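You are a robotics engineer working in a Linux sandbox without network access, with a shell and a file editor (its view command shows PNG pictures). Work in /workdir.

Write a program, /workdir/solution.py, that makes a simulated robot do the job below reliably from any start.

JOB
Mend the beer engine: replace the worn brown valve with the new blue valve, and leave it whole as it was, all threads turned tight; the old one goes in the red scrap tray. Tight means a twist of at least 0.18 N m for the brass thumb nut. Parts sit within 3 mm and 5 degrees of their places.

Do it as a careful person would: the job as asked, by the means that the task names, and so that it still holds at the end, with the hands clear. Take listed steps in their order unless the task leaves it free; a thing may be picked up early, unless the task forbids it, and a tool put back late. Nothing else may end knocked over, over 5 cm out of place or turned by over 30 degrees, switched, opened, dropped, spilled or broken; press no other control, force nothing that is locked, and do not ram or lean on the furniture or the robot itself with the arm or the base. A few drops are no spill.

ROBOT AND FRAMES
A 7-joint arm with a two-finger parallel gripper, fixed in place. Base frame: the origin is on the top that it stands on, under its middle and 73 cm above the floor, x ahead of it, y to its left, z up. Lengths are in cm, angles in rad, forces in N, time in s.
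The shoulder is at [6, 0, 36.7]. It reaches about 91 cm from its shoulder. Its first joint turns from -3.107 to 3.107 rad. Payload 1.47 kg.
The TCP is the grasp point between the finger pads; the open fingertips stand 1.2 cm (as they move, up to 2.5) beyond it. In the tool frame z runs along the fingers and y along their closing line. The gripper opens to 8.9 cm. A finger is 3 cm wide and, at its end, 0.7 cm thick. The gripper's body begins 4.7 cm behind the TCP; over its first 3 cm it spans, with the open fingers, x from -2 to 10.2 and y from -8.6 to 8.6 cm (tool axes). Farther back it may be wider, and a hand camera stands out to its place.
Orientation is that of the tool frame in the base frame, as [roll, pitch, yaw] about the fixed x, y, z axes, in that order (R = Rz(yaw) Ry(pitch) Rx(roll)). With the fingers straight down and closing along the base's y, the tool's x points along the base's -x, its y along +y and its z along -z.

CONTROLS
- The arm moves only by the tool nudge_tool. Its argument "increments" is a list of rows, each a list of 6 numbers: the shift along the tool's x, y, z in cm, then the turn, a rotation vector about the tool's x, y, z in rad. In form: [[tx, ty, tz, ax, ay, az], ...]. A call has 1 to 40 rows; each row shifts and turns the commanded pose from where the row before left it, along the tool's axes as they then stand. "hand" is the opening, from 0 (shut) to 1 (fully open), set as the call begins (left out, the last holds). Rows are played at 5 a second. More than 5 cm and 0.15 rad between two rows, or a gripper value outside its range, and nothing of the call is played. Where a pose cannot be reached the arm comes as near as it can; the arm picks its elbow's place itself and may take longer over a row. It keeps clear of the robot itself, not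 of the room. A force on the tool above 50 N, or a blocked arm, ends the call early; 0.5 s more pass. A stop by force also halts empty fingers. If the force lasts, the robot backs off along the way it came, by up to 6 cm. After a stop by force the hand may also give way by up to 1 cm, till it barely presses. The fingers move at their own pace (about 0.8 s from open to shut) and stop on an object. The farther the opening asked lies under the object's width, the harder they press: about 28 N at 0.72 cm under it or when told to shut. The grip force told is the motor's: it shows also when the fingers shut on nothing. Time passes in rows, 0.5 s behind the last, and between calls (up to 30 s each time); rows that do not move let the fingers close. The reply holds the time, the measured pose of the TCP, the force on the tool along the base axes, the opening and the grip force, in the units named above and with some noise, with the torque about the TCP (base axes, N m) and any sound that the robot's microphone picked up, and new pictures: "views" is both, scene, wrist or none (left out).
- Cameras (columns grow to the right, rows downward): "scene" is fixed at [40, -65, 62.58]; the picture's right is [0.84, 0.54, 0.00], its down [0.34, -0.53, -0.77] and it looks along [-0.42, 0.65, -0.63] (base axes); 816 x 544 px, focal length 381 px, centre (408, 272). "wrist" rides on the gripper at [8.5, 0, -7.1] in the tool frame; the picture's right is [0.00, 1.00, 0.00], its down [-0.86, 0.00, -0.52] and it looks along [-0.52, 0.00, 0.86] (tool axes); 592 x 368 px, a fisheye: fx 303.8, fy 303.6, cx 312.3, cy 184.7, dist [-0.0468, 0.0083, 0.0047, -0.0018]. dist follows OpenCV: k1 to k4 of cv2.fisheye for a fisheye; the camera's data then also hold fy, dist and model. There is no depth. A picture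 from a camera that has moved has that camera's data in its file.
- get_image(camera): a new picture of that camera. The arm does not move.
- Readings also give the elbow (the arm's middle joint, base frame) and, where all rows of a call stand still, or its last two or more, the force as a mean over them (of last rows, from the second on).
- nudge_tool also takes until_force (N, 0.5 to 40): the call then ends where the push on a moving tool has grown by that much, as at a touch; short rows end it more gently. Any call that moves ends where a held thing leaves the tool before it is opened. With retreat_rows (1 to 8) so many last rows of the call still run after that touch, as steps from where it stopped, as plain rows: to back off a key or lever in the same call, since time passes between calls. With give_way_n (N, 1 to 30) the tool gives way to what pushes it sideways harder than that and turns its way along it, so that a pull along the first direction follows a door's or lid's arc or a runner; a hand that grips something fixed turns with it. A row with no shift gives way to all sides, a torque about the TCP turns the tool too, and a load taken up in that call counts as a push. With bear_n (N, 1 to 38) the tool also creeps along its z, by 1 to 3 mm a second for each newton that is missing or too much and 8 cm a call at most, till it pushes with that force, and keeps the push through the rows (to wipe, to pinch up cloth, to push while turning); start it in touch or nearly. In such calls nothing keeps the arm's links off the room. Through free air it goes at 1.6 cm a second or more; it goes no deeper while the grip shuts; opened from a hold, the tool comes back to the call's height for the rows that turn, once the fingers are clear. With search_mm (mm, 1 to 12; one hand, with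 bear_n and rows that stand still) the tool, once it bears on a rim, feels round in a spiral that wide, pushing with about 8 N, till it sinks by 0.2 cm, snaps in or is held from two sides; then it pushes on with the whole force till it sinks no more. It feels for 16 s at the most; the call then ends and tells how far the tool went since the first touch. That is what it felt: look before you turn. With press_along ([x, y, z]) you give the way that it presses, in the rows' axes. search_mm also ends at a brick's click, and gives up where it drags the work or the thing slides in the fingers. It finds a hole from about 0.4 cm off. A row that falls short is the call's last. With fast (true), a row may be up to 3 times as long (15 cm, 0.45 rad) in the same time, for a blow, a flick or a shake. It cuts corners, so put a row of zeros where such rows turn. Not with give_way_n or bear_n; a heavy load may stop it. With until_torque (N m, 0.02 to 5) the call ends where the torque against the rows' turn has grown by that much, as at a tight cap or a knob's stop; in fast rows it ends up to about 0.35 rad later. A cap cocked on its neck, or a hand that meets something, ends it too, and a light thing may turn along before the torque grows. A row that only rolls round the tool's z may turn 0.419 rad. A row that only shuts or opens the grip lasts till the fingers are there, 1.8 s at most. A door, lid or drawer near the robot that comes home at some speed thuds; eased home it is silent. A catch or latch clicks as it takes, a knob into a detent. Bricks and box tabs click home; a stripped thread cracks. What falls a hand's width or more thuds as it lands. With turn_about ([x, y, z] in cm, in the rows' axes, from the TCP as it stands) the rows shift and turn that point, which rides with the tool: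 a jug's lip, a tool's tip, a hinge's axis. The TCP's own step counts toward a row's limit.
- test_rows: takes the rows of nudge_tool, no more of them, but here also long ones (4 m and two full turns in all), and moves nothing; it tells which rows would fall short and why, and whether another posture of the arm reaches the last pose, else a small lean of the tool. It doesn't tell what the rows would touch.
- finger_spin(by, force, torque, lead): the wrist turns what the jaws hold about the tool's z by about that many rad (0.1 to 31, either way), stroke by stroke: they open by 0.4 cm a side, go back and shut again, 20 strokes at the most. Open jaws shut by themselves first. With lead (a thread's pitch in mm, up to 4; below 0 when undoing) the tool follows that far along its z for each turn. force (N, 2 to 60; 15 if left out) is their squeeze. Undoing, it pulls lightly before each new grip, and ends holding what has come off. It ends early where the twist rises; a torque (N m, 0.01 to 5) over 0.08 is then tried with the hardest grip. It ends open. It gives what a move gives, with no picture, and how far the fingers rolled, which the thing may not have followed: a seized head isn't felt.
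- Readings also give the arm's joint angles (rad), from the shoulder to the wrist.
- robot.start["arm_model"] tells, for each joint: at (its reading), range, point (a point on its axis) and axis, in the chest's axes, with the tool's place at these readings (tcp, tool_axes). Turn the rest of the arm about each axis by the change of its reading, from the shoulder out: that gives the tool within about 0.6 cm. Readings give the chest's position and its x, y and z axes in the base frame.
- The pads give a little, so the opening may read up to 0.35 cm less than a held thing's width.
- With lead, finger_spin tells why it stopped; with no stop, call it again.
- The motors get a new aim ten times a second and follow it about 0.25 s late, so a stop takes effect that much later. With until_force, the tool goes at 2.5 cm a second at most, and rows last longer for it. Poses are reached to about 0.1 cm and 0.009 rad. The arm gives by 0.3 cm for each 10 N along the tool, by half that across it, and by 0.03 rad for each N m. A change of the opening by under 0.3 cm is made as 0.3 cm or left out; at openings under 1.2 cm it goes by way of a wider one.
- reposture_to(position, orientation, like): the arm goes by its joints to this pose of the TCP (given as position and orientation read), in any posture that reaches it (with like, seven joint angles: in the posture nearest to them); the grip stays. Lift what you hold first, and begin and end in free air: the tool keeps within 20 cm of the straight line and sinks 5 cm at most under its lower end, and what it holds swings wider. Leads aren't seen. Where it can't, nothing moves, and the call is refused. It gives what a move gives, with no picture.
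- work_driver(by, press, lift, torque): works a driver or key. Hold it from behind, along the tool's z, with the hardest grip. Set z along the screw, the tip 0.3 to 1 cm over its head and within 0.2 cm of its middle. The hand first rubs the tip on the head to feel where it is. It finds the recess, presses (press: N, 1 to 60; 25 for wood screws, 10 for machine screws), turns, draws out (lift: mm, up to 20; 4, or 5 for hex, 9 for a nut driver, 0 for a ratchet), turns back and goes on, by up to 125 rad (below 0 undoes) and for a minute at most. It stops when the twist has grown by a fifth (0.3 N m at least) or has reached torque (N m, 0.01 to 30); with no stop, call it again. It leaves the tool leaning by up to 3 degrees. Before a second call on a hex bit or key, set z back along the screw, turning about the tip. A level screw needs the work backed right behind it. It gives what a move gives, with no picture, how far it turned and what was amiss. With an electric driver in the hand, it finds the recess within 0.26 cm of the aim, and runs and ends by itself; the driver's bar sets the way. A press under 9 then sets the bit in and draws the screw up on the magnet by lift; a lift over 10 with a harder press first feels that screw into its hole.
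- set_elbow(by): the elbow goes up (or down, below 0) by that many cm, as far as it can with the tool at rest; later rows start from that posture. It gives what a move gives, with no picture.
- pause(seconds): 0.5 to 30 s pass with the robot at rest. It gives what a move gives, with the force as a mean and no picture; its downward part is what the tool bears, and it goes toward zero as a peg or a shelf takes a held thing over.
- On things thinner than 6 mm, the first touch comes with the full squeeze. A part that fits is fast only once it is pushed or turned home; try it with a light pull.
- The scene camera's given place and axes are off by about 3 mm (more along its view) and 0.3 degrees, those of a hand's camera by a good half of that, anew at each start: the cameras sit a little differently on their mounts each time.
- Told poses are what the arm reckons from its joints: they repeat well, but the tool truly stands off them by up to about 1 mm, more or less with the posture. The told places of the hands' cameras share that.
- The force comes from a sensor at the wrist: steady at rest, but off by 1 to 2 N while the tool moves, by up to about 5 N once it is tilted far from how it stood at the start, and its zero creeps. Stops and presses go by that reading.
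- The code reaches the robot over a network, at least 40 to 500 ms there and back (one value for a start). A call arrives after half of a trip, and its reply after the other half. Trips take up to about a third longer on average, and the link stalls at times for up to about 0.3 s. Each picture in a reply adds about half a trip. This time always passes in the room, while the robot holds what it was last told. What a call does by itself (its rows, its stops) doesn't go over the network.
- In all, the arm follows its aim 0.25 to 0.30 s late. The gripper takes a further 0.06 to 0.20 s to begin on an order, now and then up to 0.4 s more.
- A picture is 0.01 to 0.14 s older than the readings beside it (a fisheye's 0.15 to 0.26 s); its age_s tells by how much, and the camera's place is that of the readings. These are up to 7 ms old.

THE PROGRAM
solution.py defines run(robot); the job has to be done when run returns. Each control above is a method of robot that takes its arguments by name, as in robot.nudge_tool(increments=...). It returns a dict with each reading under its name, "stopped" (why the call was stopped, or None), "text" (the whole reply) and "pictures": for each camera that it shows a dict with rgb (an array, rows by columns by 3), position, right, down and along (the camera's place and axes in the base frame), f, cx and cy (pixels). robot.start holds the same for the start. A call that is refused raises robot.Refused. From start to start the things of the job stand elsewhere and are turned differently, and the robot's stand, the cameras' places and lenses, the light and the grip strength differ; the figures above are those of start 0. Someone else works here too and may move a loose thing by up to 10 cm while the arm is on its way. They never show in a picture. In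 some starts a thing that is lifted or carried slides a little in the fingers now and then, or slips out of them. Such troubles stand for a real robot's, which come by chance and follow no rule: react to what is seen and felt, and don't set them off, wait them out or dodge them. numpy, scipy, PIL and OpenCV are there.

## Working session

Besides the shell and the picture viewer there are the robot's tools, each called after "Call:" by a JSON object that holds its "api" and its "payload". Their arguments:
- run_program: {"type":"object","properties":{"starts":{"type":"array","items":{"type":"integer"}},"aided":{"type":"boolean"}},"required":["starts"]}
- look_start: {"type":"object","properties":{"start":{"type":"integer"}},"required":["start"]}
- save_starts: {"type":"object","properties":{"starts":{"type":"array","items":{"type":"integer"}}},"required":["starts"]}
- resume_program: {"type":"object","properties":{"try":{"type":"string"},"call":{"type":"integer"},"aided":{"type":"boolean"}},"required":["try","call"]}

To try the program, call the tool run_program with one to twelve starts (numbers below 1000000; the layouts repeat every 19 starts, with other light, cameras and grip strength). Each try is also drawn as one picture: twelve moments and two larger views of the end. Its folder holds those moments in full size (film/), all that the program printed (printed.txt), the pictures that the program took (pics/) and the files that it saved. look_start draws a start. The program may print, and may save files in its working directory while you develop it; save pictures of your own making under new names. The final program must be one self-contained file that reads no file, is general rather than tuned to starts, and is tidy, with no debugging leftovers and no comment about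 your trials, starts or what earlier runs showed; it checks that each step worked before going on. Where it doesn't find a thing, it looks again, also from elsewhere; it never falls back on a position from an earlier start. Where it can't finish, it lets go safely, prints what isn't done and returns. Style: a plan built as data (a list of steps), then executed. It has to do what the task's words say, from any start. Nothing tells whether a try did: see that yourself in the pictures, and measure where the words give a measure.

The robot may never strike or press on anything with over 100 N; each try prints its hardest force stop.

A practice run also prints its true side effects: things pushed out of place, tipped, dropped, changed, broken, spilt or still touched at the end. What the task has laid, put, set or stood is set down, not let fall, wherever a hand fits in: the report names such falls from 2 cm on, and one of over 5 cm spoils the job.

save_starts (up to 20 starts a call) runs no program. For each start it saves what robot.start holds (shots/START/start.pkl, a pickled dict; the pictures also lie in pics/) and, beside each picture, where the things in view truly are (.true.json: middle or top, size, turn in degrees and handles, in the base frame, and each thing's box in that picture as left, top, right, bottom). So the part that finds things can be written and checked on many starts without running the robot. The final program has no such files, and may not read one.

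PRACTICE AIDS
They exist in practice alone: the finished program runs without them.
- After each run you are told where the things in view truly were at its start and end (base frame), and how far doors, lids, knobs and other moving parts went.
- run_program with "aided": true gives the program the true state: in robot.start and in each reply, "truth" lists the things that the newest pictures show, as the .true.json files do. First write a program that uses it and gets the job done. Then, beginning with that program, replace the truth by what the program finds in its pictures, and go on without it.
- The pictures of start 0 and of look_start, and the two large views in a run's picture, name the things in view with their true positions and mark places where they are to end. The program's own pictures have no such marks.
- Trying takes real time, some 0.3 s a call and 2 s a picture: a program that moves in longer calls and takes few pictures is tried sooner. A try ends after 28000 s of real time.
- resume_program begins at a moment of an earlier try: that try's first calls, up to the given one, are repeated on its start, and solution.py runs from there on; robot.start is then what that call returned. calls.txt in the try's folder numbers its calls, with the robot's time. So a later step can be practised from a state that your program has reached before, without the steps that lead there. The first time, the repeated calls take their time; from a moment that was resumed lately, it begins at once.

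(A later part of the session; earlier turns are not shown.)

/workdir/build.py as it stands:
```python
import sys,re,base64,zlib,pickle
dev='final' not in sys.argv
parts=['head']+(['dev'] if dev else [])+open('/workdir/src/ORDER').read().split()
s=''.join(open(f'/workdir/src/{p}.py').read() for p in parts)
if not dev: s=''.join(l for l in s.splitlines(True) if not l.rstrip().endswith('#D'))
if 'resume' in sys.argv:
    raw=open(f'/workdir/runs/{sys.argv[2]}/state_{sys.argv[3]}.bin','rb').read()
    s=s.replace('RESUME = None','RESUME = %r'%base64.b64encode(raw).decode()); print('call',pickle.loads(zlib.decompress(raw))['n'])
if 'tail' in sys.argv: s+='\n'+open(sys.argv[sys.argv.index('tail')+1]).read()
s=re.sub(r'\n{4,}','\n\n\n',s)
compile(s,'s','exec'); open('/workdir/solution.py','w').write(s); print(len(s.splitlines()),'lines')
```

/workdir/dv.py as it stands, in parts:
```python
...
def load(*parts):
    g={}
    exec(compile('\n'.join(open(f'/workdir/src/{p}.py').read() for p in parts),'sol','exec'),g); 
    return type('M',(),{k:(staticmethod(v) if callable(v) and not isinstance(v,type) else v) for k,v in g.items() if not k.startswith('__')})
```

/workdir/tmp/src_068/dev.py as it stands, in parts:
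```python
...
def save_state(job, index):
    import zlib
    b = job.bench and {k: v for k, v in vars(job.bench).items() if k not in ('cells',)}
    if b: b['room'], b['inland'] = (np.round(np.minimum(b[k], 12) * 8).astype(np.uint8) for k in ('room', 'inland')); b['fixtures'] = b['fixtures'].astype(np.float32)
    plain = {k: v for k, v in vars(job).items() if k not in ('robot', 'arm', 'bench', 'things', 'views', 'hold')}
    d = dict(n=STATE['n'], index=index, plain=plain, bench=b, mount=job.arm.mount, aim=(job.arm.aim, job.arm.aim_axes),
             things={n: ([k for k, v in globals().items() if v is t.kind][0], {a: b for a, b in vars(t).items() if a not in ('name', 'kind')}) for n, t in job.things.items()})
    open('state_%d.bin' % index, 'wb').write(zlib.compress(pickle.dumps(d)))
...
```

Call:
{"api": "run_program", "payload": {"starts": [303,306,311,312,313,314,315,316,317,318,319,323], "aided": true}}

```text
start 303: the program ran to its end; ended at 0 s after 0 calls; force stops 0; side effects: none; picture: runs/069_start303/film.png
truly, at the start (base frame, cm): blue valve middle [39.8, -28.0, 1.2], turned -70.0 degrees; clear barrel middle [21.7, -20.7, 6.2], turned -45.0 degrees; piston middle [21.7, -20.7, 8.7], turned -45.0 degrees; top plate middle [21.7, -20.7, 11.4], turned -45.0 degrees; brass thumb nut middle [18.5, -17.5, 12.1], turned -45.0 degrees; brass thumb nut middle [25.0, -24.0, 12.1], turned -45.0 degrees; scrap tray top [35.6, -39.4, 0.4], turned 83.0 degrees; leaflet middle [42.5, -8.1, 13.3], turned -44.0 degrees; red scrap tray middle [35.6, -39.4, 1.4], turned 83.0 degrees
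truly, at the end (base frame, cm): blue valve middle [39.8, -28.0, 1.2], turned -70.0 degrees; clear barrel middle [21.7, -20.7, 6.2], turned -45.0 degrees; piston middle [21.7, -20.7, 8.7], turned -45.0 degrees; top plate middle [21.7, -20.7, 11.4], turned -45.0 degrees; brass thumb nut middle [18.5, -17.5, 12.1], turned -45.0 degrees; brass thumb nut middle [25.0, -24.0, 12.1], turned -45.0 degrees; scrap tray top [35.6, -39.4, 0.4], turned 83.0 degrees; leaflet middle [42.5, -8.1, 13.3], turned -44.0 degrees; red scrap tray middle [35.6, -39.4, 1.4], turned 83.0 degrees
CRASH

start 306: the program ran to its end; ended at 0 s after 0 calls; force stops 0; side effects: none; picture: runs/069_start306/film.png
truly, at the start (base frame, cm): blue valve middle [38.4, -16.0, 1.2], turned -164.0 degrees; clear barrel middle [28.8, -20.7, 6.2], turned -45.0 degrees; piston middle [28.8, -20.7, 8.7], turned -45.0 degrees; top plate middle [28.8, -20.7, 11.4], turned -45.0 degrees; brass thumb nut middle [25.5, -17.5, 12.1], turned -45.0 degrees; brass thumb nut middle [32.0, -24.0, 12.1], turned -45.0 degrees; scrap tray top [51.1, -38.0, 0.4], turned -45.0 degrees; leaflet middle [41.4, 0.0, 13.3], turned -45.0 degrees; red scrap tray middle [51.1, -38.0, 1.4], turned -45.0 degrees
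truly, at the end (base frame, cm): blue valve middle [38.4, -16.0, 1.2], turned -164.0 degrees; clear barrel middle [28.8, -20.7, 6.2], turned -45.0 degrees; piston middle [28.8, -20.7, 8.7], turned -45.0 degrees; top plate middle [28.8, -20.7, 11.4], turned -45.0 degrees; brass thumb nut middle [25.5, -17.5, 12.1], turned -45.0 degrees; brass thumb nut middle [32.0, -24.0, 12.1], turned -45.0 degrees; scrap tray top [51.1, -38.0, 0.4], turned -45.0 degrees; leaflet middle [41.4, 0.0, 13.3], turned -45.0 degrees; red scrap tray middle [51.1, -38.0, 1.4], turned -45.0 degrees
CRASH

start 311: the program ran to its end; ended at 0 s after 0 calls; force stops 0; side effects: none; picture: runs/069_start311/film.png
truly, at the start (base frame, cm): blue valve middle [48.0, -1.6, 1.2], turned 95.0 degrees; clear barrel middle [35.0, 5.7, 6.2], turned 0.0 degrees; piston middle [35.0, 5.7, 8.7], turned 0.0 degrees; top plate middle [35.0, 5.7, 11.4], turned 0.0 degrees; brass thumb nut middle [30.4, 5.7, 12.1], turned 0.0 degrees; brass thumb nut middle [39.6, 5.7, 12.1], turned 0.0 degrees; scrap tray top [57.2, 0.4, 0.4], turned 96.0 degrees; red scrap tray middle [57.2, 0.4, 1.4], turned 96.0 degrees
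truly, at the end (base frame, cm): blue valve middle [48.0, -1.6, 1.2], turned 95.0 degrees; clear barrel middle [35.0, 5.7, 6.2], turned 0.0 degrees; piston middle [35.0, 5.7, 8.7], turned 0.0 degrees; top plate middle [35.0, 5.7, 11.4], turned 0.0 degrees; brass thumb nut middle [30.4, 5.7, 12.1], turned 0.0 degrees; brass thumb nut middle [39.6, 5.7, 12.1], turned 0.0 degrees; scrap tray top [57.2, 0.4, 0.4], turned 96.0 degrees; red scrap tray middle [57.2, 0.4, 1.4], turned 96.0 degrees
CRASH

start 312: the program ran to its end; ended at 0 s after 0 calls; force stops 0; side effects: none; picture: runs/069_start312/film.png
truly, at the start (base frame, cm): blue valve middle [36.2, 34.6, 1.2], turned -67.0 degrees; clear barrel middle [24.2, 25.2, 6.2], turned 45.0 degrees; piston middle [24.2, 25.2, 8.7], turned 45.0 degrees; top plate middle [24.2, 25.2, 11.4], turned 45.0 degrees; brass thumb nut middle [21.0, 22.0, 12.1], turned 45.0 degrees; brass thumb nut middle [27.5, 28.5, 12.1], turned 45.0 degrees; scrap tray top [41.6, 47.5, 0.4], turned 45.0 degrees; leaflet middle [8.6, 41.6, 13.3], turned 45.0 degrees
truly, at the end (base frame, cm): blue valve middle [36.2, 34.6, 1.2], turned -67.0 degrees; clear barrel middle [24.2, 25.2, 6.2], turned 45.0 degrees; piston middle [24.2, 25.2, 8.7], turned 45.0 degrees; top plate middle [24.2, 25.2, 11.4], turned 45.0 degrees; brass thumb nut middle [21.0, 22.0, 12.1], turned 45.0 degrees; brass thumb nut middle [27.5, 28.5, 12.1], turned 45.0 degrees; scrap tray top [41.6, 47.5, 0.4], turned 45.0 degrees; leaflet middle [8.6, 41.6, 13.3], turned 45.0 degrees
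CRASH

start 313: the program ran to its end; ended at 0 s after 0 calls; force stops 0; side effects: none; picture: runs/069_start313/film.png
truly, at the start (base frame, cm): blue valve middle [27.0, 42.4, 1.2], turned -175.0 degrees; clear barrel middle [20.7, 28.8, 6.2], turned 45.0 degrees; piston middle [20.7, 28.8, 8.7], turned 45.0 degrees; top plate middle [20.7, 28.8, 11.4], turned 45.0 degrees; brass thumb nut middle [17.5, 25.5, 12.1], turned 45.0 degrees; brass thumb nut middle [24.0, 32.0, 12.1], turned 45.0 degrees; scrap tray top [36.1, 49.2, 0.4], turned -156.0 degrees
truly, at the end (base frame, cm): blue valve middle [27.0, 42.4, 1.2], turned -175.0 degrees; clear barrel middle [20.7, 28.8, 6.2], turned 45.0 degrees; piston middle [20.7, 28.8, 8.7], turned 45.0 degrees; top plate middle [20.7, 28.8, 11.4], turned 45.0 degrees; brass thumb nut middle [17.5, 25.5, 12.1], turned 45.0 degrees; brass thumb nut middle [24.0, 32.0, 12.1], turned 45.0 degrees; scrap tray top [36.1, 49.2, 0.4], turned -156.0 degrees
CRASH

start 314: the program ran to its end; ended at 0 s after 0 calls; force stops 0; side effects: none; picture: runs/069_start314/film.png
truly, at the start (base frame, cm): blue valve middle [30.8, -9.6, 1.2], turned 142.0 degrees; clear barrel middle [41.9, -7.5, 6.2], turned 135.0 degrees; piston middle [41.9, -7.5, 8.7], turned 135.0 degrees; top plate middle [41.9, -7.5, 11.4], turned 135.0 degrees; brass thumb nut middle [45.2, -10.8, 12.1], turned 135.0 degrees; brass thumb nut middle [38.7, -4.3, 12.1], turned 135.0 degrees; scrap tray top [26.6, 5.8, 0.4], turned -28.0 degrees; leaflet middle [28.7, -26.9, 13.3], turned 134.0 degrees
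truly, at the end (base frame, cm): blue valve middle [30.8, -9.6, 1.2], turned 142.0 degrees; clear barrel middle [41.9, -7.5, 6.2], turned 135.0 degrees; piston middle [41.9, -7.5, 8.7], turned 135.0 degrees; top plate middle [41.9, -7.5, 11.4], turned 135.0 degrees; brass thumb nut middle [45.2, -10.8, 12.1], turned 135.0 degrees; brass thumb nut middle [38.7, -4.3, 12.1], turned 135.0 degrees; scrap tray top [26.6, 5.8, 0.4], turned -28.0 degrees; leaflet middle [28.7, -26.9, 13.3], turned 134.0 degrees
CRASH

start 315: the program ran to its end; ended at 0 s after 0 calls; force stops 0; side effects: none; picture: runs/069_start315/film.png
truly, at the start (base frame, cm): blue valve middle [26.9, 36.6, 1.2], turned 77.0 degrees; clear barrel middle [20.7, 21.7, 6.2], turned 45.0 degrees; piston middle [20.7, 21.7, 8.7], turned 45.0 degrees; top plate middle [20.7, 21.7, 11.4], turned 45.0 degrees; brass thumb nut middle [17.5, 18.5, 12.1], turned 45.0 degrees; brass thumb nut middle [24.0, 25.0, 12.1], turned 45.0 degrees; scrap tray top [38.0, 44.0, 0.4], turned 45.0 degrees; leaflet middle [8.5, 42.6, 13.3], turned 44.0 degrees
truly, at the end (base frame, cm): blue valve middle [26.9, 36.6, 1.2], turned 77.0 degrees; clear barrel middle [20.7, 21.7, 6.2], turned 45.0 degrees; piston middle [20.7, 21.7, 8.7], turned 45.0 degrees; top plate middle [20.7, 21.7, 11.4], turned 45.0 degrees; brass thumb nut middle [17.5, 18.5, 12.1], turned 45.0 degrees; brass thumb nut middle [24.0, 25.0, 12.1], turned 45.0 degrees; scrap tray top [38.0, 44.0, 0.4], turned 45.0 degrees; leaflet middle [8.5, 42.6, 13.3], turned 44.0 degrees
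CRASH

start 316: the program ran to its end; ended at 0 s after 0 calls; force stops 0; side effects: none; picture: runs/069_start316/film.png
truly, at the start (base frame, cm): blue valve middle [23.7, -21.0, 1.2], turned -73.0 degrees; clear barrel middle [24.3, -35.0, 6.2], turned 90.0 degrees; piston middle [24.3, -35.0, 8.7], turned 90.0 degrees; top plate middle [24.3, -35.0, 11.4], turned 90.0 degrees; brass thumb nut middle [24.3, -39.6, 12.1], turned 90.0 degrees; brass thumb nut middle [24.3, -30.4, 12.1], turned 90.0 degrees; scrap tray top [25.6, -9.2, 0.4], turned 106.0 degrees; leaflet middle [2.6, -35.6, 13.3], turned 87.0 degrees
truly, at the end (base frame, cm): blue valve middle [23.7, -21.0, 1.2], turned -73.0 degrees; clear barrel middle [24.3, -35.0, 6.2], turned 90.0 degrees; piston middle [24.3, -35.0, 8.7], turned 90.0 degrees; top plate middle [24.3, -35.0, 11.4], turned 90.0 degrees; brass thumb nut middle [24.3, -39.6, 12.1], turned 90.0 degrees; brass thumb nut middle [24.3, -30.4, 12.1], turned 90.0 degrees; scrap tray top [25.6, -9.2, 0.4], turned 106.0 degrees; leaflet middle [2.6, -35.6, 13.3], turned 87.0 degrees
CRASH

start 317: the program ran to its end; ended at 0 s after 0 calls; force stops 0; side effects: none; picture: runs/069_start317/film.png
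truly, at the start (base frame, cm): blue valve middle [15.3, 36.4, 1.2], turned 161.0 degrees; clear barrel middle [20.7, 28.8, 6.2], turned 45.0 degrees; piston middle [20.7, 28.8, 8.7], turned 45.0 degrees; top plate middle [20.7, 28.8, 11.4], turned 45.0 degrees; brass thumb nut middle [17.5, 25.5, 12.1], turned 45.0 degrees; brass thumb nut middle [24.0, 32.0, 12.1], turned 45.0 degrees; scrap tray top [38.0, 51.1, 0.4], turned 45.0 degrees
truly, at the end (base frame, cm): blue valve middle [15.3, 36.4, 1.2], turned 161.0 degrees; clear barrel middle [20.7, 28.8, 6.2], turned 45.0 degrees; piston middle [20.7, 28.8, 8.7], turned 45.0 degrees; top plate middle [20.7, 28.8, 11.4], turned 45.0 degrees; brass thumb nut middle [17.5, 25.5, 12.1], turned 45.0 degrees; brass thumb nut middle [24.0, 32.0, 12.1], turned 45.0 degrees; scrap tray top [38.0, 51.1, 0.4], turned 45.0 degrees
CRASH

start 318: the program ran to its end; ended at 0 s after 0 calls; force stops 0; side effects: none; picture: runs/069_start318/film.png
truly, at the start (base frame, cm): blue valve middle [32.1, -35.6, 1.2], turned 45.0 degrees; clear barrel middle [28.8, -20.7, 6.2], turned -45.0 degrees; piston middle [28.8, -20.7, 8.7], turned -45.0 degrees; top plate middle [28.8, -20.7, 11.4], turned -45.0 degrees; brass thumb nut middle [25.5, -17.5, 12.1], turned -45.0 degrees; brass thumb nut middle [32.0, -24.0, 12.1], turned -45.0 degrees; scrap tray top [51.1, -38.0, 0.4], turned -45.0 degrees
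truly, at the end (base frame, cm): blue valve middle [32.1, -35.6, 1.2], turned 45.0 degrees; clear barrel middle [28.8, -20.7, 6.2], turned -45.0 degrees; piston middle [28.8, -20.7, 8.7], turned -45.0 degrees; top plate middle [28.8, -20.7, 11.4], turned -45.0 degrees; brass thumb nut middle [25.5, -17.5, 12.1], turned -45.0 degrees; brass thumb nut middle [32.0, -24.0, 12.1], turned -45.0 degrees; scrap tray top [51.1, -38.0, 0.4], turned -45.0 degrees
CRASH

start 319: the program ran to its end; ended at 0 s after 0 calls; force stops 0; side effects: none; picture: runs/069_start319/film.png
truly, at the start (base frame, cm): blue valve middle [14.5, -43.0, 1.2], turned 42.0 degrees; clear barrel middle [5.7, -35.0, 6.2], turned -90.0 degrees; piston middle [5.7, -35.0, 8.7], turned -90.0 degrees; top plate middle [5.7, -35.0, 11.4], turned -90.0 degrees; brass thumb nut middle [5.7, -30.4, 12.1], turned -90.0 degrees; brass thumb nut middle [5.7, -39.6, 12.1], turned -90.0 degrees; scrap tray top [10.2, -55.2, 0.4], turned 22.0 degrees; red scrap tray middle [10.2, -55.2, 1.4], turned 22.0 degrees; leaflet middle [30.0, -34.5, 13.3], turned -89.0 degrees
truly, at the end (base frame, cm): blue valve middle [14.5, -43.0, 1.2], turned 42.0 degrees; clear barrel middle [5.7, -35.0, 6.2], turned -90.0 degrees; piston middle [5.7, -35.0, 8.7], turned -90.0 degrees; top plate middle [5.7, -35.0, 11.4], turned -90.0 degrees; brass thumb nut middle [5.7, -30.4, 12.1], turned -90.0 degrees; brass thumb nut middle [5.7, -39.6, 12.1], turned -90.0 degrees; scrap tray top [10.2, -55.2, 0.4], turned 22.0 degrees; red scrap tray middle [10.2, -55.2, 1.4], turned 22.0 degrees; leaflet middle [30.0, -34.5, 13.3], turned -89.0 degrees
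CRASH

start 323: the program ran to its end; ended at 0 s after 0 calls; force stops 0; side effects: none; picture: runs/069_start323/film.png
truly, at the start (base frame, cm): blue valve middle [4.4, -20.5, 1.2], turned -26.0 degrees; clear barrel middle [5.7, -35.0, 6.2], turned -90.0 degrees; piston middle [5.7, -35.0, 8.7], turned -90.0 degrees; top plate middle [5.7, -35.0, 11.4], turned -90.0 degrees; brass thumb nut middle [5.7, -30.4, 12.1], turned -90.0 degrees; brass thumb nut middle [5.7, -39.6, 12.1], turned -90.0 degrees; scrap tray top [4.9, -52.2, 0.4], turned -2.0 degrees; red scrap tray middle [4.9, -52.2, 1.4], turned -2.0 degrees
truly, at the end (base frame, cm): blue valve middle [4.4, -20.5, 1.2], turned -26.0 degrees; clear barrel middle [5.7, -35.0, 6.2], turned -90.0 degrees; piston middle [5.7, -35.0, 8.7], turned -90.0 degrees; top plate middle [5.7, -35.0, 11.4], turned -90.0 degrees; brass thumb nut middle [5.7, -30.4, 12.1], turned -90.0 degrees; brass thumb nut middle [5.7, -39.6, 12.1], turned -90.0 degrees; scrap tray top [4.9, -52.2, 0.4], turned -2.0 degrees; red scrap tray middle [4.9, -52.2, 1.4], turned -2.0 degrees
CRASH
```

```bash
cd /workdir && tail -4 runs/069_start303/log.txt | cut -c1-200; sed -i "s/'views', 'hold')}/'views', 'hold', 'carry')}/" src/dev.py && python3 build.py tail exp/drop4.py && cd tmp && python3 - <<'E'
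import pickle
g={}; exec(open('../solution.py').read(),g)
class R:
    Refused=KeyError; start=pickle.load(open('../shots/3/start.pkl','rb'))
open('log.txt','w'); g['run'](R()); print(open('log.txt').read()[-200:])
E
```

```text
    open('state_%d.bin' % index, 'wb').write(zlib.compress(pickle.dumps(d)))
                                                           ~~~~~~~~~~~~^^^
AttributeError: Can't get local object 'run2.<locals>.my_carry'

2211 lines
CRASH
 line 936, in go_round
  File "<string>", line 2193, in my_follow
  File "<string>", line 882, in follow
  File "<string>", line 102, in call
AttributeError: 'R' object has no attribute 'nudge_tool'
```

Call:
{"api": "run_program", "payload": {"starts": [303,306,311,312,313,314,315,316,317,318,319,323], "aided": true}}

```text
start 303: the program ran to its end; ended at 1862 s after 1218 calls; force stops 0; side effects: none; picture: runs/070_start303/film.png
truly, at the start (base frame, cm): blue valve middle [39.8, -28.0, 1.2], turned -70.0 degrees; clear barrel middle [21.7, -20.7, 6.2], turned -45.0 degrees; piston middle [21.7, -20.7, 8.7], turned -45.0 degrees; top plate middle [21.7, -20.7, 11.4], turned -45.0 degrees; brass thumb nut middle [18.5, -17.5, 12.1], turned -45.0 degrees; brass thumb nut middle [25.0, -24.0, 12.1], turned -45.0 degrees; scrap tray top [35.6, -39.4, 0.4], turned 83.0 degrees; leaflet middle [42.5, -8.1, 13.3], turned -44.0 degrees; red scrap tray middle [35.6, -39.4, 1.4], turned 83.0 degrees
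truly, at the end (base frame, cm): clear barrel middle [21.8, -20.7, 6.2], turned -123.0 degrees; piston middle [21.7, -20.7, 8.7], turned -53.0 degrees; top plate middle [21.7, -20.8, 11.4], turned -45.0 degrees; brass thumb nut middle [18.5, -17.5, 12.2], turned 21.0 degrees; brass thumb nut middle [25.0, -24.0, 12.2], turned 47.0 degrees; worn brown valve middle [36.1, -39.5, 1.6], turned -21.0 degrees; scrap tray top [35.6, -39.4, 0.4], turned 83.0 degrees; leaflet middle [42.5, -8.1, 13.3], turned -44.0 degrees; red scrap tray middle [35.6, -39.4, 1.4], turned 83.0 degrees
Trying again: the near nut is caught.
Trying again: the near nut is caught.
Trying again: the barrel slipped out of the fingers.
Trying again: the top plate slipped out of the fingers.
The beer engine is mended.

start 306: the program ran to its end; ended at 3893 s after 1889 calls; force stops 0; side effects: none; picture: runs/070_start306/film.png
truly, at the start (base frame, cm): blue valve middle [38.4, -16.0, 1.2], turned -164.0 degrees; clear barrel middle [28.8, -20.7, 6.2], turned -45.0 degrees; piston middle [28.8, -20.7, 8.7], turned -45.0 degrees; top plate middle [28.8, -20.7, 11.4], turned -45.0 degrees; brass thumb nut middle [25.5, -17.5, 12.1], turned -45.0 degrees; brass thumb nut middle [32.0, -24.0, 12.1], turned -45.0 degrees; scrap tray top [51.1, -38.0, 0.4], turned -45.0 degrees; leaflet middle [41.4, 0.0, 13.3], turned -45.0 degrees; red scrap tray middle [51.1, -38.0, 1.4], turned -45.0 degrees
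truly, at the end (base frame, cm): clear barrel middle [28.7, -20.8, 6.2], turned 138.0 degrees; piston middle [28.8, -20.8, 8.7], turned -27.0 degrees; top plate middle [28.8, -20.8, 11.4], turned -45.0 degrees; brass thumb nut middle [25.5, -17.5, 12.1], turned -15.0 degrees; brass thumb nut middle [32.0, -24.0, 12.2], turned 17.0 degrees; worn brown valve middle [51.1, -38.0, 1.6], turned -59.0 degrees; scrap tray top [51.1, -38.1, 0.4], turned -45.0 degrees; leaflet middle [41.4, 0.1, 13.3], turned -45.0 degrees; red scrap tray middle [51.1, -38.1, 1.4], turned -45.0 degrees
Trying again: the top plate slipped out of the fingers.
Trying again: the piston slipped out of the fingers.
Trying again: the fingers cannot get round the piston.
Trying again: the barrel does not come to rest where it should.
Trying again: the far nut slipped out of the fingers.
Trying again: the near nut slipped out of the fingers.
Trying again: the near nut slipped out of the fingers.
The beer engine is mended.

start 311: the program ran to its end; ended at 1992 s after 1371 calls; force stops 0; side effects: none; picture: runs/070_start311/film.png
truly, at the start (base frame, cm): blue valve middle [48.0, -1.6, 1.2], turned 95.0 degrees; clear barrel middle [35.0, 5.7, 6.2], turned 0.0 degrees; piston middle [35.0, 5.7, 8.7], turned 0.0 degrees; top plate middle [35.0, 5.7, 11.4], turned 0.0 degrees; brass thumb nut middle [30.4, 5.7, 12.1], turned 0.0 degrees; brass thumb nut middle [39.6, 5.7, 12.1], turned 0.0 degrees; scrap tray top [57.2, 0.4, 0.4], turned 96.0 degrees; red scrap tray middle [57.2, 0.4, 1.4], turned 96.0 degrees
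truly, at the end (base frame, cm): clear barrel middle [35.1, 5.8, 6.2], turned 3.0 degrees; piston middle [35.1, 5.8, 8.7], turned 0.0 degrees; top plate middle [35.0, 5.7, 11.4], turned 0.0 degrees; brass thumb nut middle [30.4, 5.7, 12.2], turned 49.0 degrees; brass thumb nut middle [39.6, 5.7, 12.2], turned 78.0 degrees; worn brown valve middle [57.3, 0.3, 1.6], turned -7.0 degrees; scrap tray top [57.2, 0.4, 0.4], turned 96.0 degrees; leaflet middle [43.1, 23.7, 13.3], turned -2.0 degrees; red scrap tray middle [57.2, 0.4, 1.4], turned 96.0 degrees
Trying again: the near nut slipped out of the fingers.
Trying again: the new valve slipped out of the fingers.
Trying again: the new valve does not go home.
Trying again: the barrel slipped out of the fingers.
The beer engine is mended.

start 312: the program ran to its end; ended at 2139 s after 1136 calls; force stops 0; side effects: none; picture: runs/070_start312/film.png
truly, at the start (base frame, cm): blue valve middle [36.2, 34.6, 1.2], turned -67.0 degrees; clear barrel middle [24.2, 25.2, 6.2], turned 45.0 degrees; piston middle [24.2, 25.2, 8.7], turned 45.0 degrees; top plate middle [24.2, 25.2, 11.4], turned 45.0 degrees; brass thumb nut middle [21.0, 22.0, 12.1], turned 45.0 degrees; brass thumb nut middle [27.5, 28.5, 12.1], turned 45.0 degrees; scrap tray top [41.6, 47.5, 0.4], turned 45.0 degrees; leaflet middle [8.6, 41.6, 13.3], turned 45.0 degrees
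truly, at the end (base frame, cm): blue valve middle [24.3, 25.3, 3.2], turned -53.0 degrees; clear barrel middle [24.7, 24.6, 6.5], turned 46.0 degrees; piston middle [34.8, 20.9, 5.8], turned -120.0 degrees; top plate middle [45.4, 32.9, 1.2], turned 46.0 degrees; brass thumb nut middle [39.5, 24.8, 0.8], turned 116.0 degrees; brass thumb nut middle [29.6, 14.9, 0.8], turned 119.0 degrees; worn brown valve middle [41.7, 47.6, 1.6], turned 31.0 degrees; scrap tray top [41.6, 47.5, 0.4], turned 45.0 degrees; leaflet middle [8.6, 41.6, 13.3], turned 45.0 degrees; red scrap tray middle [41.6, 47.5, 1.4], turned 45.0 degrees
Trying again: the top plate slipped out of the fingers.
Trying again: the piston slipped out of the fingers.
Trying again: the piston is not to be found.
Trying again: the piston is not to be found.
Trying again: the piston does not go in.
Stopped: the piston does not come to rest where it should.

start 313: the program ran to its end; ended at 2199 s after 1235 calls; force stops 0; side effects: none; picture: runs/070_start313/film.png
truly, at the start (base frame, cm): blue valve middle [27.0, 42.4, 1.2], turned -175.0 degrees; clear barrel middle [20.7, 28.8, 6.2], turned 45.0 degrees; piston middle [20.7, 28.8, 8.7], turned 45.0 degrees; top plate middle [20.7, 28.8, 11.4], turned 45.0 degrees; brass thumb nut middle [17.5, 25.5, 12.1], turned 45.0 degrees; brass thumb nut middle [24.0, 32.0, 12.1], turned 45.0 degrees; scrap tray top [36.1, 49.2, 0.4], turned -156.0 degrees
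truly, at the end (base frame, cm): clear barrel middle [20.7, 28.7, 6.2], turned -85.0 degrees; piston middle [20.7, 28.7, 8.7], turned -165.0 degrees; top plate middle [20.7, 28.8, 11.4], turned 45.0 degrees; brass thumb nut middle [17.5, 25.5, 12.2], turned 83.0 degrees; brass thumb nut middle [24.0, 32.0, 12.2], turned 114.0 degrees; worn brown valve middle [36.1, 49.2, 1.6], turned 10.0 degrees; scrap tray top [36.0, 49.2, 0.4], turned -156.0 degrees; leaflet middle [8.4, 50.6, 13.3], turned 42.0 degrees; red scrap tray middle [36.0, 49.2, 1.4], turned -156.0 degrees
truly, parts that move: orange gas valve turns from 0 (shut) to 90 (open) degrees: 0 at the start, 0 to 0 on the way, 0 at the end
Trying again: the near nut slipped out of the fingers.
Trying again: the top plate slipped out of the fingers.
Trying again: the piston slipped out of the fingers.
Trying again: the far nut slipped out of the fingers.
The beer engine is mended.

start 314: the program ran to its end; ended at 1697 s after 1111 calls; force stops 0; side effects: none; picture: runs/070_start314/film.png
truly, at the start (base frame, cm): blue valve middle [30.8, -9.6, 1.2], turned 142.0 degrees; clear barrel middle [41.9, -7.5, 6.2], turned 135.0 degrees; piston middle [41.9, -7.5, 8.7], turned 135.0 degrees; top plate middle [41.9, -7.5, 11.4], turned 135.0 degrees; brass thumb nut middle [45.2, -10.8, 12.1], turned 135.0 degrees; brass thumb nut middle [38.7, -4.3, 12.1], turned 135.0 degrees; scrap tray top [26.6, 5.8, 0.4], turned -28.0 degrees; leaflet middle [28.7, -26.9, 13.3], turned 134.0 degrees
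truly, at the end (base frame, cm): clear barrel middle [41.9, -7.5, 6.2], turned 133.0 degrees; piston middle [41.9, -7.5, 8.7], turned 124.0 degrees; top plate middle [42.0, -7.5, 11.4], turned 135.0 degrees; brass thumb nut middle [45.2, -10.8, 12.2], turned -150.0 degrees; brass thumb nut middle [38.7, -4.3, 12.2], turned 161.0 degrees; worn brown valve middle [28.6, 4.7, 1.6], turned 138.0 degrees; scrap tray top [26.6, 5.8, 0.4], turned -28.0 degrees; leaflet middle [28.7, -26.9, 13.3], turned 134.0 degrees; red scrap tray middle [26.6, 5.8, 1.4], turned -28.0 degrees
truly, parts that move: orange gas valve turns from 0 (shut) to 90 (open) degrees: 0 at the start, 0 to 0 on the way, 0 at the end
Trying again: the near nut slipped out of the fingers.
Trying again: the top plate slipped out of the fingers.
Trying again: the piston slipped out of the fingers.
The beer engine is mended.

start 315: the program ran to its end; ended at 2872 s after 1344 calls; force stops 0; side effects: none; picture: runs/070_start315/film.png
truly, at the start (base frame, cm): blue valve middle [26.9, 36.6, 1.2], turned 77.0 degrees; clear barrel middle [20.7, 21.7, 6.2], turned 45.0 degrees; piston middle [20.7, 21.7, 8.7], turned 45.0 degrees; top plate middle [20.7, 21.7, 11.4], turned 45.0 degrees; brass thumb nut middle [17.5, 18.5, 12.1], turned 45.0 degrees; brass thumb nut middle [24.0, 25.0, 12.1], turned 45.0 degrees; scrap tray top [38.0, 44.0, 0.4], turned 45.0 degrees; leaflet middle [8.5, 42.6, 13.3], turned 44.0 degrees
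truly, at the end (base frame, cm): blue valve middle [20.8, 21.7, 3.2], turned 80.0 degrees; clear barrel middle [26.0, 8.0, 2.7], turned -99.0 degrees; piston middle [27.9, 7.7, 2.1], turned -107.0 degrees; top plate middle [38.0, 30.1, 1.2], turned 45.0 degrees; brass thumb nut middle [37.1, 20.4, 0.8], turned 113.0 degrees; brass thumb nut middle [47.3, 36.8, 0.8], turned 116.0 degrees; worn brown valve middle [38.0, 44.1, 1.6], turned 35.0 degrees; scrap tray top [38.0, 44.0, 0.4], turned 45.0 degrees; leaflet middle [8.5, 42.6, 13.3], turned 44.0 degrees
Trying again: the barrel slipped out of the fingers.
Trying again: the piston slipped out of the fingers.
Trying again: the fingers cannot get round the piston.
Trying again: the fingers cannot get round the piston.
Trying again: the fingers cannot get round the piston.
Stopped: the fingers cannot get round the piston.

start 316: the program ran to its end; ended at 1979 s after 1062 calls; force stops 0; side effects: none; picture: runs/070_start316/film.png
truly, at the start (base frame, cm): blue valve middle [23.7, -21.0, 1.2], turned -73.0 degrees; clear barrel middle [24.3, -35.0, 6.2], turned 90.0 degrees; piston middle [24.3, -35.0, 8.7], turned 90.0 degrees; top plate middle [24.3, -35.0, 11.4], turned 90.0 degrees; brass thumb nut middle [24.3, -39.6, 12.1], turned 90.0 degrees; brass thumb nut middle [24.3, -30.4, 12.1], turned 90.0 degrees; scrap tray top [25.6, -9.2, 0.4], turned 106.0 degrees; leaflet middle [2.6, -35.6, 13.3], turned 87.0 degrees
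truly, at the end (base frame, cm): clear barrel middle [24.3, -34.7, 6.3], turned 90.0 degrees; piston middle [24.2, -34.3, 8.8], turned 93.0 degrees; top plate middle [24.0, -33.8, 14.0], turned 93.0 degrees; brass thumb nut middle [31.3, -20.3, 0.8], turned 145.0 degrees; brass thumb nut middle [35.5, -35.1, 0.8], turned -161.0 degrees; worn brown valve middle [26.5, -12.0, 1.6], turned 92.0 degrees; scrap tray top [25.6, -9.2, 0.4], turned 106.0 degrees; orange gas valve middle [22.8, -88.9, 5.4], turned to 0.0 degrees (shut 0.0, open 90.0); leaflet middle [2.6, -35.6, 13.3], turned 87.0 degrees
truly, parts that move: orange gas valve turns from 0 (shut) to 90 (open) degrees: 0 at the start, 0 to 0 on the way, 0 at the end
Trying again: the top plate slipped out of the fingers.
Trying again: the top plate slipped out of the fingers.
Trying again: the top plate cannot be gripped.
Trying again: the top plate cannot be gripped.
Trying again: the arm cannot get across.
Stopped: the arm cannot get across.

start 317: the program ran to its end; ended at 1959 s after 1227 calls; force stops 0; side effects: none; picture: runs/070_start317/film.png
truly, at the start (base frame, cm): blue valve middle [15.3, 36.4, 1.2], turned 161.0 degrees; clear barrel middle [20.7, 28.8, 6.2], turned 45.0 degrees; piston middle [20.7, 28.8, 8.7], turned 45.0 degrees; top plate middle [20.7, 28.8, 11.4], turned 45.0 degrees; brass thumb nut middle [17.5, 25.5, 12.1], turned 45.0 degrees; brass thumb nut middle [24.0, 32.0, 12.1], turned 45.0 degrees; scrap tray top [38.0, 51.1, 0.4], turned 45.0 degrees
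truly, at the end (base frame, cm): clear barrel middle [20.7, 28.8, 6.2], turned 82.0 degrees; piston middle [20.7, 28.8, 8.7], turned 38.0 degrees; top plate middle [20.7, 28.7, 11.4], turned 45.0 degrees; brass thumb nut middle [17.5, 25.5, 12.2], turned 83.0 degrees; brass thumb nut middle [24.0, 32.0, 12.2], turned 59.0 degrees; worn brown valve middle [38.4, 51.3, 1.6], turned 31.0 degrees; scrap tray top [38.0, 51.1, 0.4], turned 45.0 degrees; leaflet middle [3.1, 43.2, 13.3], turned 46.0 degrees; red scrap tray middle [38.0, 51.1, 1.4], turned 45.0 degrees
Trying again: the barrel slipped out of the fingers.
Trying again: the new valve slipped out of the fingers.
Trying again: the top plate slipped out of the fingers.
Trying again: the far nut slipped out of the fingers.
The beer engine is mended.

start 318: the program ran to its end; ended at 1383 s after 668 calls; force stops 0; side effects: none; picture: runs/070_start318/film.png
truly, at the start (base frame, cm): blue valve middle [32.1, -35.6, 1.2], turned 45.0 degrees; clear barrel middle [28.8, -20.7, 6.2], turned -45.0 degrees; piston middle [28.8, -20.7, 8.7], turned -45.0 degrees; top plate middle [28.8, -20.7, 11.4], turned -45.0 degrees; brass thumb nut middle [25.5, -17.5, 12.1], turned -45.0 degrees; brass thumb nut middle [32.0, -24.0, 12.1], turned -45.0 degrees; scrap tray top [51.1, -38.0, 0.4], turned -45.0 degrees
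truly, at the end (base frame, cm): blue valve middle [28.8, -20.7, 3.2], turned 68.0 degrees; clear barrel middle [28.7, -20.8, 6.2], turned -43.0 degrees; piston middle [46.6, -49.7, 1.7], turned -24.0 degrees; top plate middle [38.1, -44.0, 1.2], turned -45.0 degrees; brass thumb nut middle [20.9, -28.7, 0.8], turned -29.0 degrees; brass thumb nut middle [40.2, -31.1, 0.8], turned 32.0 degrees; worn brown valve middle [50.5, -38.7, 1.6], turned -54.0 degrees; scrap tray top [51.1, -38.0, 0.4], turned -45.0 degrees; red scrap tray middle [51.1, -38.0, 1.4], turned -45.0 degrees; folded teal t-shirt middle [73.0, -73.0, 3.1], turned -44.0 degrees; folded teal t-shirt middle [73.0, -72.5, 1.0], turned -46.0 degrees
Trying again: the piston slipped out of the fingers.
Trying again: the old valve slipped out of the fingers.
Trying again: the new valve slipped out of the fingers.
Trying again: the piston slipped out of the fingers.
Trying again: there is no room on the bench to turn the piston over.
Trying again: there is no room on the bench to turn the piston over.
Trying again: there is no room on the bench to turn the piston over.
Stopped: there is no room on the bench to turn the piston over.

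start 319: the program ran to its end; ended at 1559 s after 1019 calls; force stops 0; side effects: none; picture: runs/070_start319/film.png
truly, at the start (base frame, cm): blue valve middle [14.5, -43.0, 1.2], turned 42.0 degrees; clear barrel middle [5.7, -35.0, 6.2], turned -90.0 degrees; piston middle [5.7, -35.0, 8.7], turned -90.0 degrees; top plate middle [5.7, -35.0, 11.4], turned -90.0 degrees; brass thumb nut middle [5.7, -30.4, 12.1], turned -90.0 degrees; brass thumb nut middle [5.7, -39.6, 12.1], turned -90.0 degrees; scrap tray top [10.2, -55.2, 0.4], turned 22.0 degrees; red scrap tray middle [10.2, -55.2, 1.4], turned 22.0 degrees; leaflet middle [30.0, -34.5, 13.3], turned -89.0 degrees
truly, at the end (base frame, cm): clear barrel middle [5.7, -35.1, 6.2], turned -91.0 degrees; piston middle [5.6, -35.1, 8.7], turned -91.0 degrees; top plate middle [5.7, -35.0, 11.4], turned -90.0 degrees; brass thumb nut middle [5.7, -30.4, 12.2], turned -45.0 degrees; brass thumb nut middle [5.7, -39.6, 12.2], turned -9.0 degrees; worn brown valve middle [10.2, -55.2, 1.6], turned -82.0 degrees; scrap tray top [10.2, -55.2, 0.4], turned 22.0 degrees; leaflet middle [30.0, -34.5, 13.3], turned -89.0 degrees; red scrap tray middle [10.2, -55.2, 1.4], turned 22.0 degrees
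Trying again: the near nut slipped out of the fingers.
Trying again: the piston does not come to rest where it should.
Trying again: the far nut slipped out of the fingers.
The beer engine is mended.

start 323: the program ran to its end; ended at 1749 s after 1086 calls; force stops 2, the hardest at 62 N; side effects: none; picture: runs/070_start323/film.png
truly, at the start (base frame, cm): blue valve middle [4.4, -20.5, 1.2], turned -26.0 degrees; clear barrel middle [5.7, -35.0, 6.2], turned -90.0 degrees; piston middle [5.7, -35.0, 8.7], turned -90.0 degrees; top plate middle [5.7, -35.0, 11.4], turned -90.0 degrees; brass thumb nut middle [5.7, -30.4, 12.1], turned -90.0 degrees; brass thumb nut middle [5.7, -39.6, 12.1], turned -90.0 degrees; scrap tray top [4.9, -52.2, 0.4], turned -2.0 degrees; red scrap tray middle [4.9, -52.2, 1.4], turned -2.0 degrees
truly, at the end (base frame, cm): clear barrel middle [5.7, -35.0, 6.2], turned -88.0 degrees; piston middle [5.7, -35.0, 8.7], turned -88.0 degrees; top plate middle [5.7, -35.0, 11.4], turned -91.0 degrees; brass thumb nut middle [5.7, -30.4, 12.1], turned -65.0 degrees; brass thumb nut middle [5.7, -39.6, 12.1], turned -38.0 degrees; worn brown valve middle [5.0, -52.3, 1.6], turned -106.0 degrees; scrap tray top [4.9, -52.2, 0.4], turned -2.0 degrees; leaflet middle [29.4, -42.2, 13.3], turned -88.0 degrees; red scrap tray middle [4.9, -52.2, 1.4], turned -2.0 degrees
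Trying again: the barrel slipped out of the fingers.
Trying again: the top plate slipped out of the fingers.
Trying again: the far nut slipped out of the fingers.
The beer engine is mended.
```

```bash
cd /workdir; rm -rf keep/068* keep/065*; for s in 312 315 316 318; do mkdir -p keep/070_start$s; cp -r runs/070_start$s/pics runs/070_start$s/log.* keep/070_start$s/; done; f(){ awk -v p="$2" 'index($0,p){on=1} on' runs/070_start$1/log.txt | grep -v -E "track|carry|^[0-9]+ [0-9]+s at " | awk '/enter/{n++; if(n>3&&n%12)next}1' | cut -c1-175 | head -$3; }; echo 312; f 312 "== 11" 50; echo 318; f 318 "== 11" 30
```

```text
312
425 772s == 11 fit_piston piston
429 777s see 8.00 [24.29 25.29 2.20 0.79 0.00 0.00] 0.67 shown 1.00 moved [0.009 -0.02]
429 777s grip piston 0.00 -0.27 0.00
438 789s see 11.50 [29.16 41.12 0.00 0.79 0.00 0.00] 0.82 shown 1.00 moved [0.02 0.009]
442 795s see 11.50 [29.16 41.10 0.00 0.79 0.00 0.00] 0.82 shown 1.00 moved [-0.005 -0.015]
446 799s hold piston [-0.019 0.00 10.00] -0.00 seen [-0.03 0.03 9.98] w 1.21 H[0.06 0.016 10.00]t0
458 820s DROP piston 0 1 [0.12 0.07 10.45] w 0.00 T(0.31 -2.90 z2.4 t25 y38.0)
465 834s TROUBLE the piston slipped out of the fingers
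504 921s guess piston 0.38 [42.08 37.91 3.33 2.31 -1.25 -1.19] T(-13.56 -19.51 z2.4 t25 y38.0)
513 967s checked ((0.30 [43.29 38.94 3.94 2.43 -1.20 -1.35])) T(-14.51 -20.16 z2.4 t25 y38.0)
513 967s guess piston 0.38 [33.10 25.23 2.93 2.20 -1.23 -1.12] T(-4.64 -6.96 z2.4 t25 y38.0)
524 995s checked ((0.28 [33.65 25.71 3.05 2.43 -1.11 -1.27])) T(-4.76 -6.98 z2.4 t25 y38.0)
524 995s guess piston 0.34 [43.01 35.44 3.72 2.09 -1.50 -1.02] T(-15.28 -17.56 z2.4 t25 y38.0)
534 1022s checked ((0.28 [44.23 36.55 4.05 2.43 -1.17 -1.36])) T(-15.37 -17.71 z2.4 t25 y38.0)
534 1022s TROUBLE the piston is not to be found
574 1116s guess piston 0.39 [33.18 25.27 2.97 2.20 -1.22 -1.14] T(-4.69 -6.96 z2.4 t25 y38.0)
584 1163s checked ((0.27 [33.63 25.70 3.13 2.43 -1.14 -1.26])) T(-4.81 -7.04 z2.4 t25 y38.0)
584 1163s guess piston 0.38 [42.10 37.94 3.27 2.31 -1.24 -1.19] T(-13.56 -19.54 z2.4 t25 y38.0)
595 1192s checked ((0.32 [43.21 38.91 3.72 2.43 -1.20 -1.33])) T(-14.45 -20.18 z2.4 t25 y38.0)
595 1192s guess piston 0.36 [43.31 50.67 1.41 0.63 -0.48 0.56] T(-21.67 -30.70 z2.4 t25 y38.0)
609 1224s checked ((0.30 [40.74 57.51 3.26 -0.66 1.19 1.26])) T(-20.27 -31.12 z2.4 t25 y38.0)
609 1224s guess piston 0.33 [43.24 35.53 3.55 2.09 -1.45 -1.05] T(-15.35 -17.58 z2.4 t25 y38.0)
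621 1254s checked ((0.28 [44.51 36.80 2.74 2.31 -1.21 -1.21])) T(-15.89 -18.33 z2.4 t25 y38.0)
621 1254s TROUBLE the piston is not to be found
633 1281s guess piston 0.34 [24.03 24.41 3.05 -1.26 0.23 0.12] T(-0.10 -0.60 z2.4 t25 y38.0)
645 1327s checked ((0.38 [24.23 25.23 2.66 -1.26 0.39 0.06])) T(0.01 -0.53 z2.4 t25 y38.0)
675 1383s guess piston 0.40 [33.10 25.22 2.94 2.20 -1.23 -1.12] T(-4.65 -6.95 z2.4 t25 y38.0)
685 1430s checked ((0.26 [25.12 33.86 3.26 -0.77 1.26 1.22])) T(-4.44 -7.29 z2.4 t25 y38.0)
685 1430s guess piston 0.39 [42.05 37.92 3.30 2.31 -1.24 -1.18] T(-13.52 -19.54 z2.4 t25 y38.0)
696 1458s checked ((0.31 [43.26 38.87 3.82 2.43 -1.21 -1.33])) T(-14.51 -20.14 z2.4 t25 y38.0)
696 1458s guess piston 0.33 [43.50 50.63 1.34 0.63 -0.49 0.55] T(-21.79 -30.71 z2.4 t25 y38.0)
710 1490s checked ((0.31 [40.82 57.36 3.61 -0.66 1.21 1.33])) T(-20.35 -31.08 z2.4 t25 y38.0)
710 1490s grip piston inf -0.95 0.00
711 1490s any piston -2.33 w 1.20 down [-0.10 0.08 -0.99] [-2.47 -3.52 13.96] 0
720 1521s lay [15.02 3.68 0.90] [2.18 -0.38 -0.11] 1.00
726 1540s down piston [32.27 38.54 -0.03 2.19 -0.37 -0.11] False [0.10 -0.20 1.10] T(-0.26 0.77 z-0.3 t17 y-122.0)
739 1565s guess piston 0.76 [31.96 39.43 0.05 0.00 0.000 -0.005] T(0.07 -0.03 z0.0 t0 y-121.0)
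749 1601s checked ((0.83 [31.95 39.40 0.06 0.00 -0.004 -0.000])) T(0.05 -0.02 z0.0 t0 y-121.0)
749 1601s grip piston 0.00 -0.20 0.00
754 1614s see 11.50 [31.93 39.38 0.00 0.00 0.00 0.00] 0.76 shown 1.00 moved [-0.015 -0.05]
762 1625s see 11.50 [31.88 39.37 0.00 0.00 0.00 0.00] 0.81 shown 1.00 moved [-0.05 -0.006]
769 1633s hold piston [-0.04 0.00 10.01] -0.00 seen [-0.07 0.05 10.01] w 1.17 H[0.02 0.09 10.01]t0
769 1633s park piston [16.10 5.60 0.00] 0.00 0 0.80
776 1643s down piston [31.64 40.73 0.000 0.79 0.006 0.000] False [0.40 0.00 0.70] T(0.06 0.10 z0.0 t0 y-121.0)
782 1651s see 8.00 [24.51 25.17 2.20 0.79 0.00 0.00] 0.21 shown 1.00 moved [0.23 -0.14]
793 1672s guess barrel 0.52 [24.61 24.77 2.60 -1.05 0.13 0.11] T(0.04 0.03 z2.2 t10 y44.0)
805 1702s checked ((0.54 [24.64 24.85 2.66 -1.05 0.19 0.12])) T(-0.00 0.19 z2.2 t10 y44.0)
805 1702s grip piston 0.00 -0.22 0.00
815 1721s see 11.50 [31.64 40.72 0.00 0.79 0.00 0.00] 0.79 shown 1.00 moved [0.003 -0.009]
823 1732s see 11.50 [31.61 40.66 0.00 0.79 0.00 0.00] 0.82 shown 1.00 moved [-0.03 -0.06]
318
515 990s == 11 fit_piston piston
519 996s see 8.00 [28.75 -20.72 2.20 -0.79 0.00 0.00] 0.65 shown 1.00 moved [-0.03 -0.007]
519 996s grip piston 0.00 -0.30 0.00
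529 1011s see 11.50 [39.11 -17.29 0.00 -0.78 0.00 0.00] 0.83 shown 1.00 moved [0.03 0.010]
537 1023s see 11.50 [39.08 -17.32 0.00 -0.78 0.00 0.00] 0.84 shown 1.00 moved [-0.03 -0.03]
542 1028s hold piston [-0.02 -0.00 9.92] -0.00 seen [-0.009 -0.04 9.83] w 1.17 H[0.12 -0.03 9.92]t0
548 1041s DROP piston 0 1 [-0.02 0.004 14.13] w 0.00 T(5.44 2.60 z-0.7 t87 y68.0)
549 1043s TROUBLE the piston slipped out of the fingers
561 1064s guess piston 0.66 [39.77 -19.55 2.20 2.65 -0.46 -1.47] T(-0.09 -0.28 z-0.7 t87 y68.0)
572 1109s checked ((0.65 [39.72 -19.49 2.19 2.87 -0.38 -1.47])) T(0.03 -0.05 z-0.7 t87 y68.0)
572 1109s grip piston inf 0.52 0.00
573 1109s any piston -1.88 w 4.70 down [0.000 -0.02 -1.00] [6.33 8.25 3.83] 0
583 1143s lay [32.88 -14.14 2.35] [0.78 -1.07 1.08] 0.50
589 1162s down piston [42.07 -53.98 2.20 0.78 -1.07 1.07] False [-0.30 -0.50 0.30] T(-0.03 -0.08 z-1.0 t92 y-39.0)
604 1190s guess piston 0.68 [42.66 -53.77 2.64 0.55 -1.26 1.26] T(-0.04 0.09 z-2.5 t101 y-22.0)
615 1235s checked ((0.73 [42.66 -53.75 2.73 0.66 -1.26 1.25])) T(-0.03 0.05 z-2.5 t101 y-22.0)
615 1235s grip piston 357.73 -1.38 0.00
638 1289s guess piston 0.67 [42.73 -53.67 2.65 0.66 -1.21 1.24] T(-0.19 -0.00 z-2.5 t101 y-22.0)
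649 1336s checked ((0.72 [42.67 -53.76 2.74 0.88 -1.26 1.25])) T(-0.03 0.06 z-2.5 t101 y-22.0)
649 1336s grip piston 357.79 -1.38 0.00
664 1371s hold piston [8.32 0.00 -0.21] 1.78 seen None w 1.17 H[2.74 -0.017 5.03]t101
664 1371s TROUBLE there is no room on the bench to turn the piston over
664 1371s TROUBLE there is no room on the bench to turn the piston over
664 1371s TROUBLE there is no room on the bench to turn the piston over
664 1371s TROUBLE there is no room on the bench to turn the piston over
664 1371s GIVE UP there is no room on the bench to turn the piston over
```

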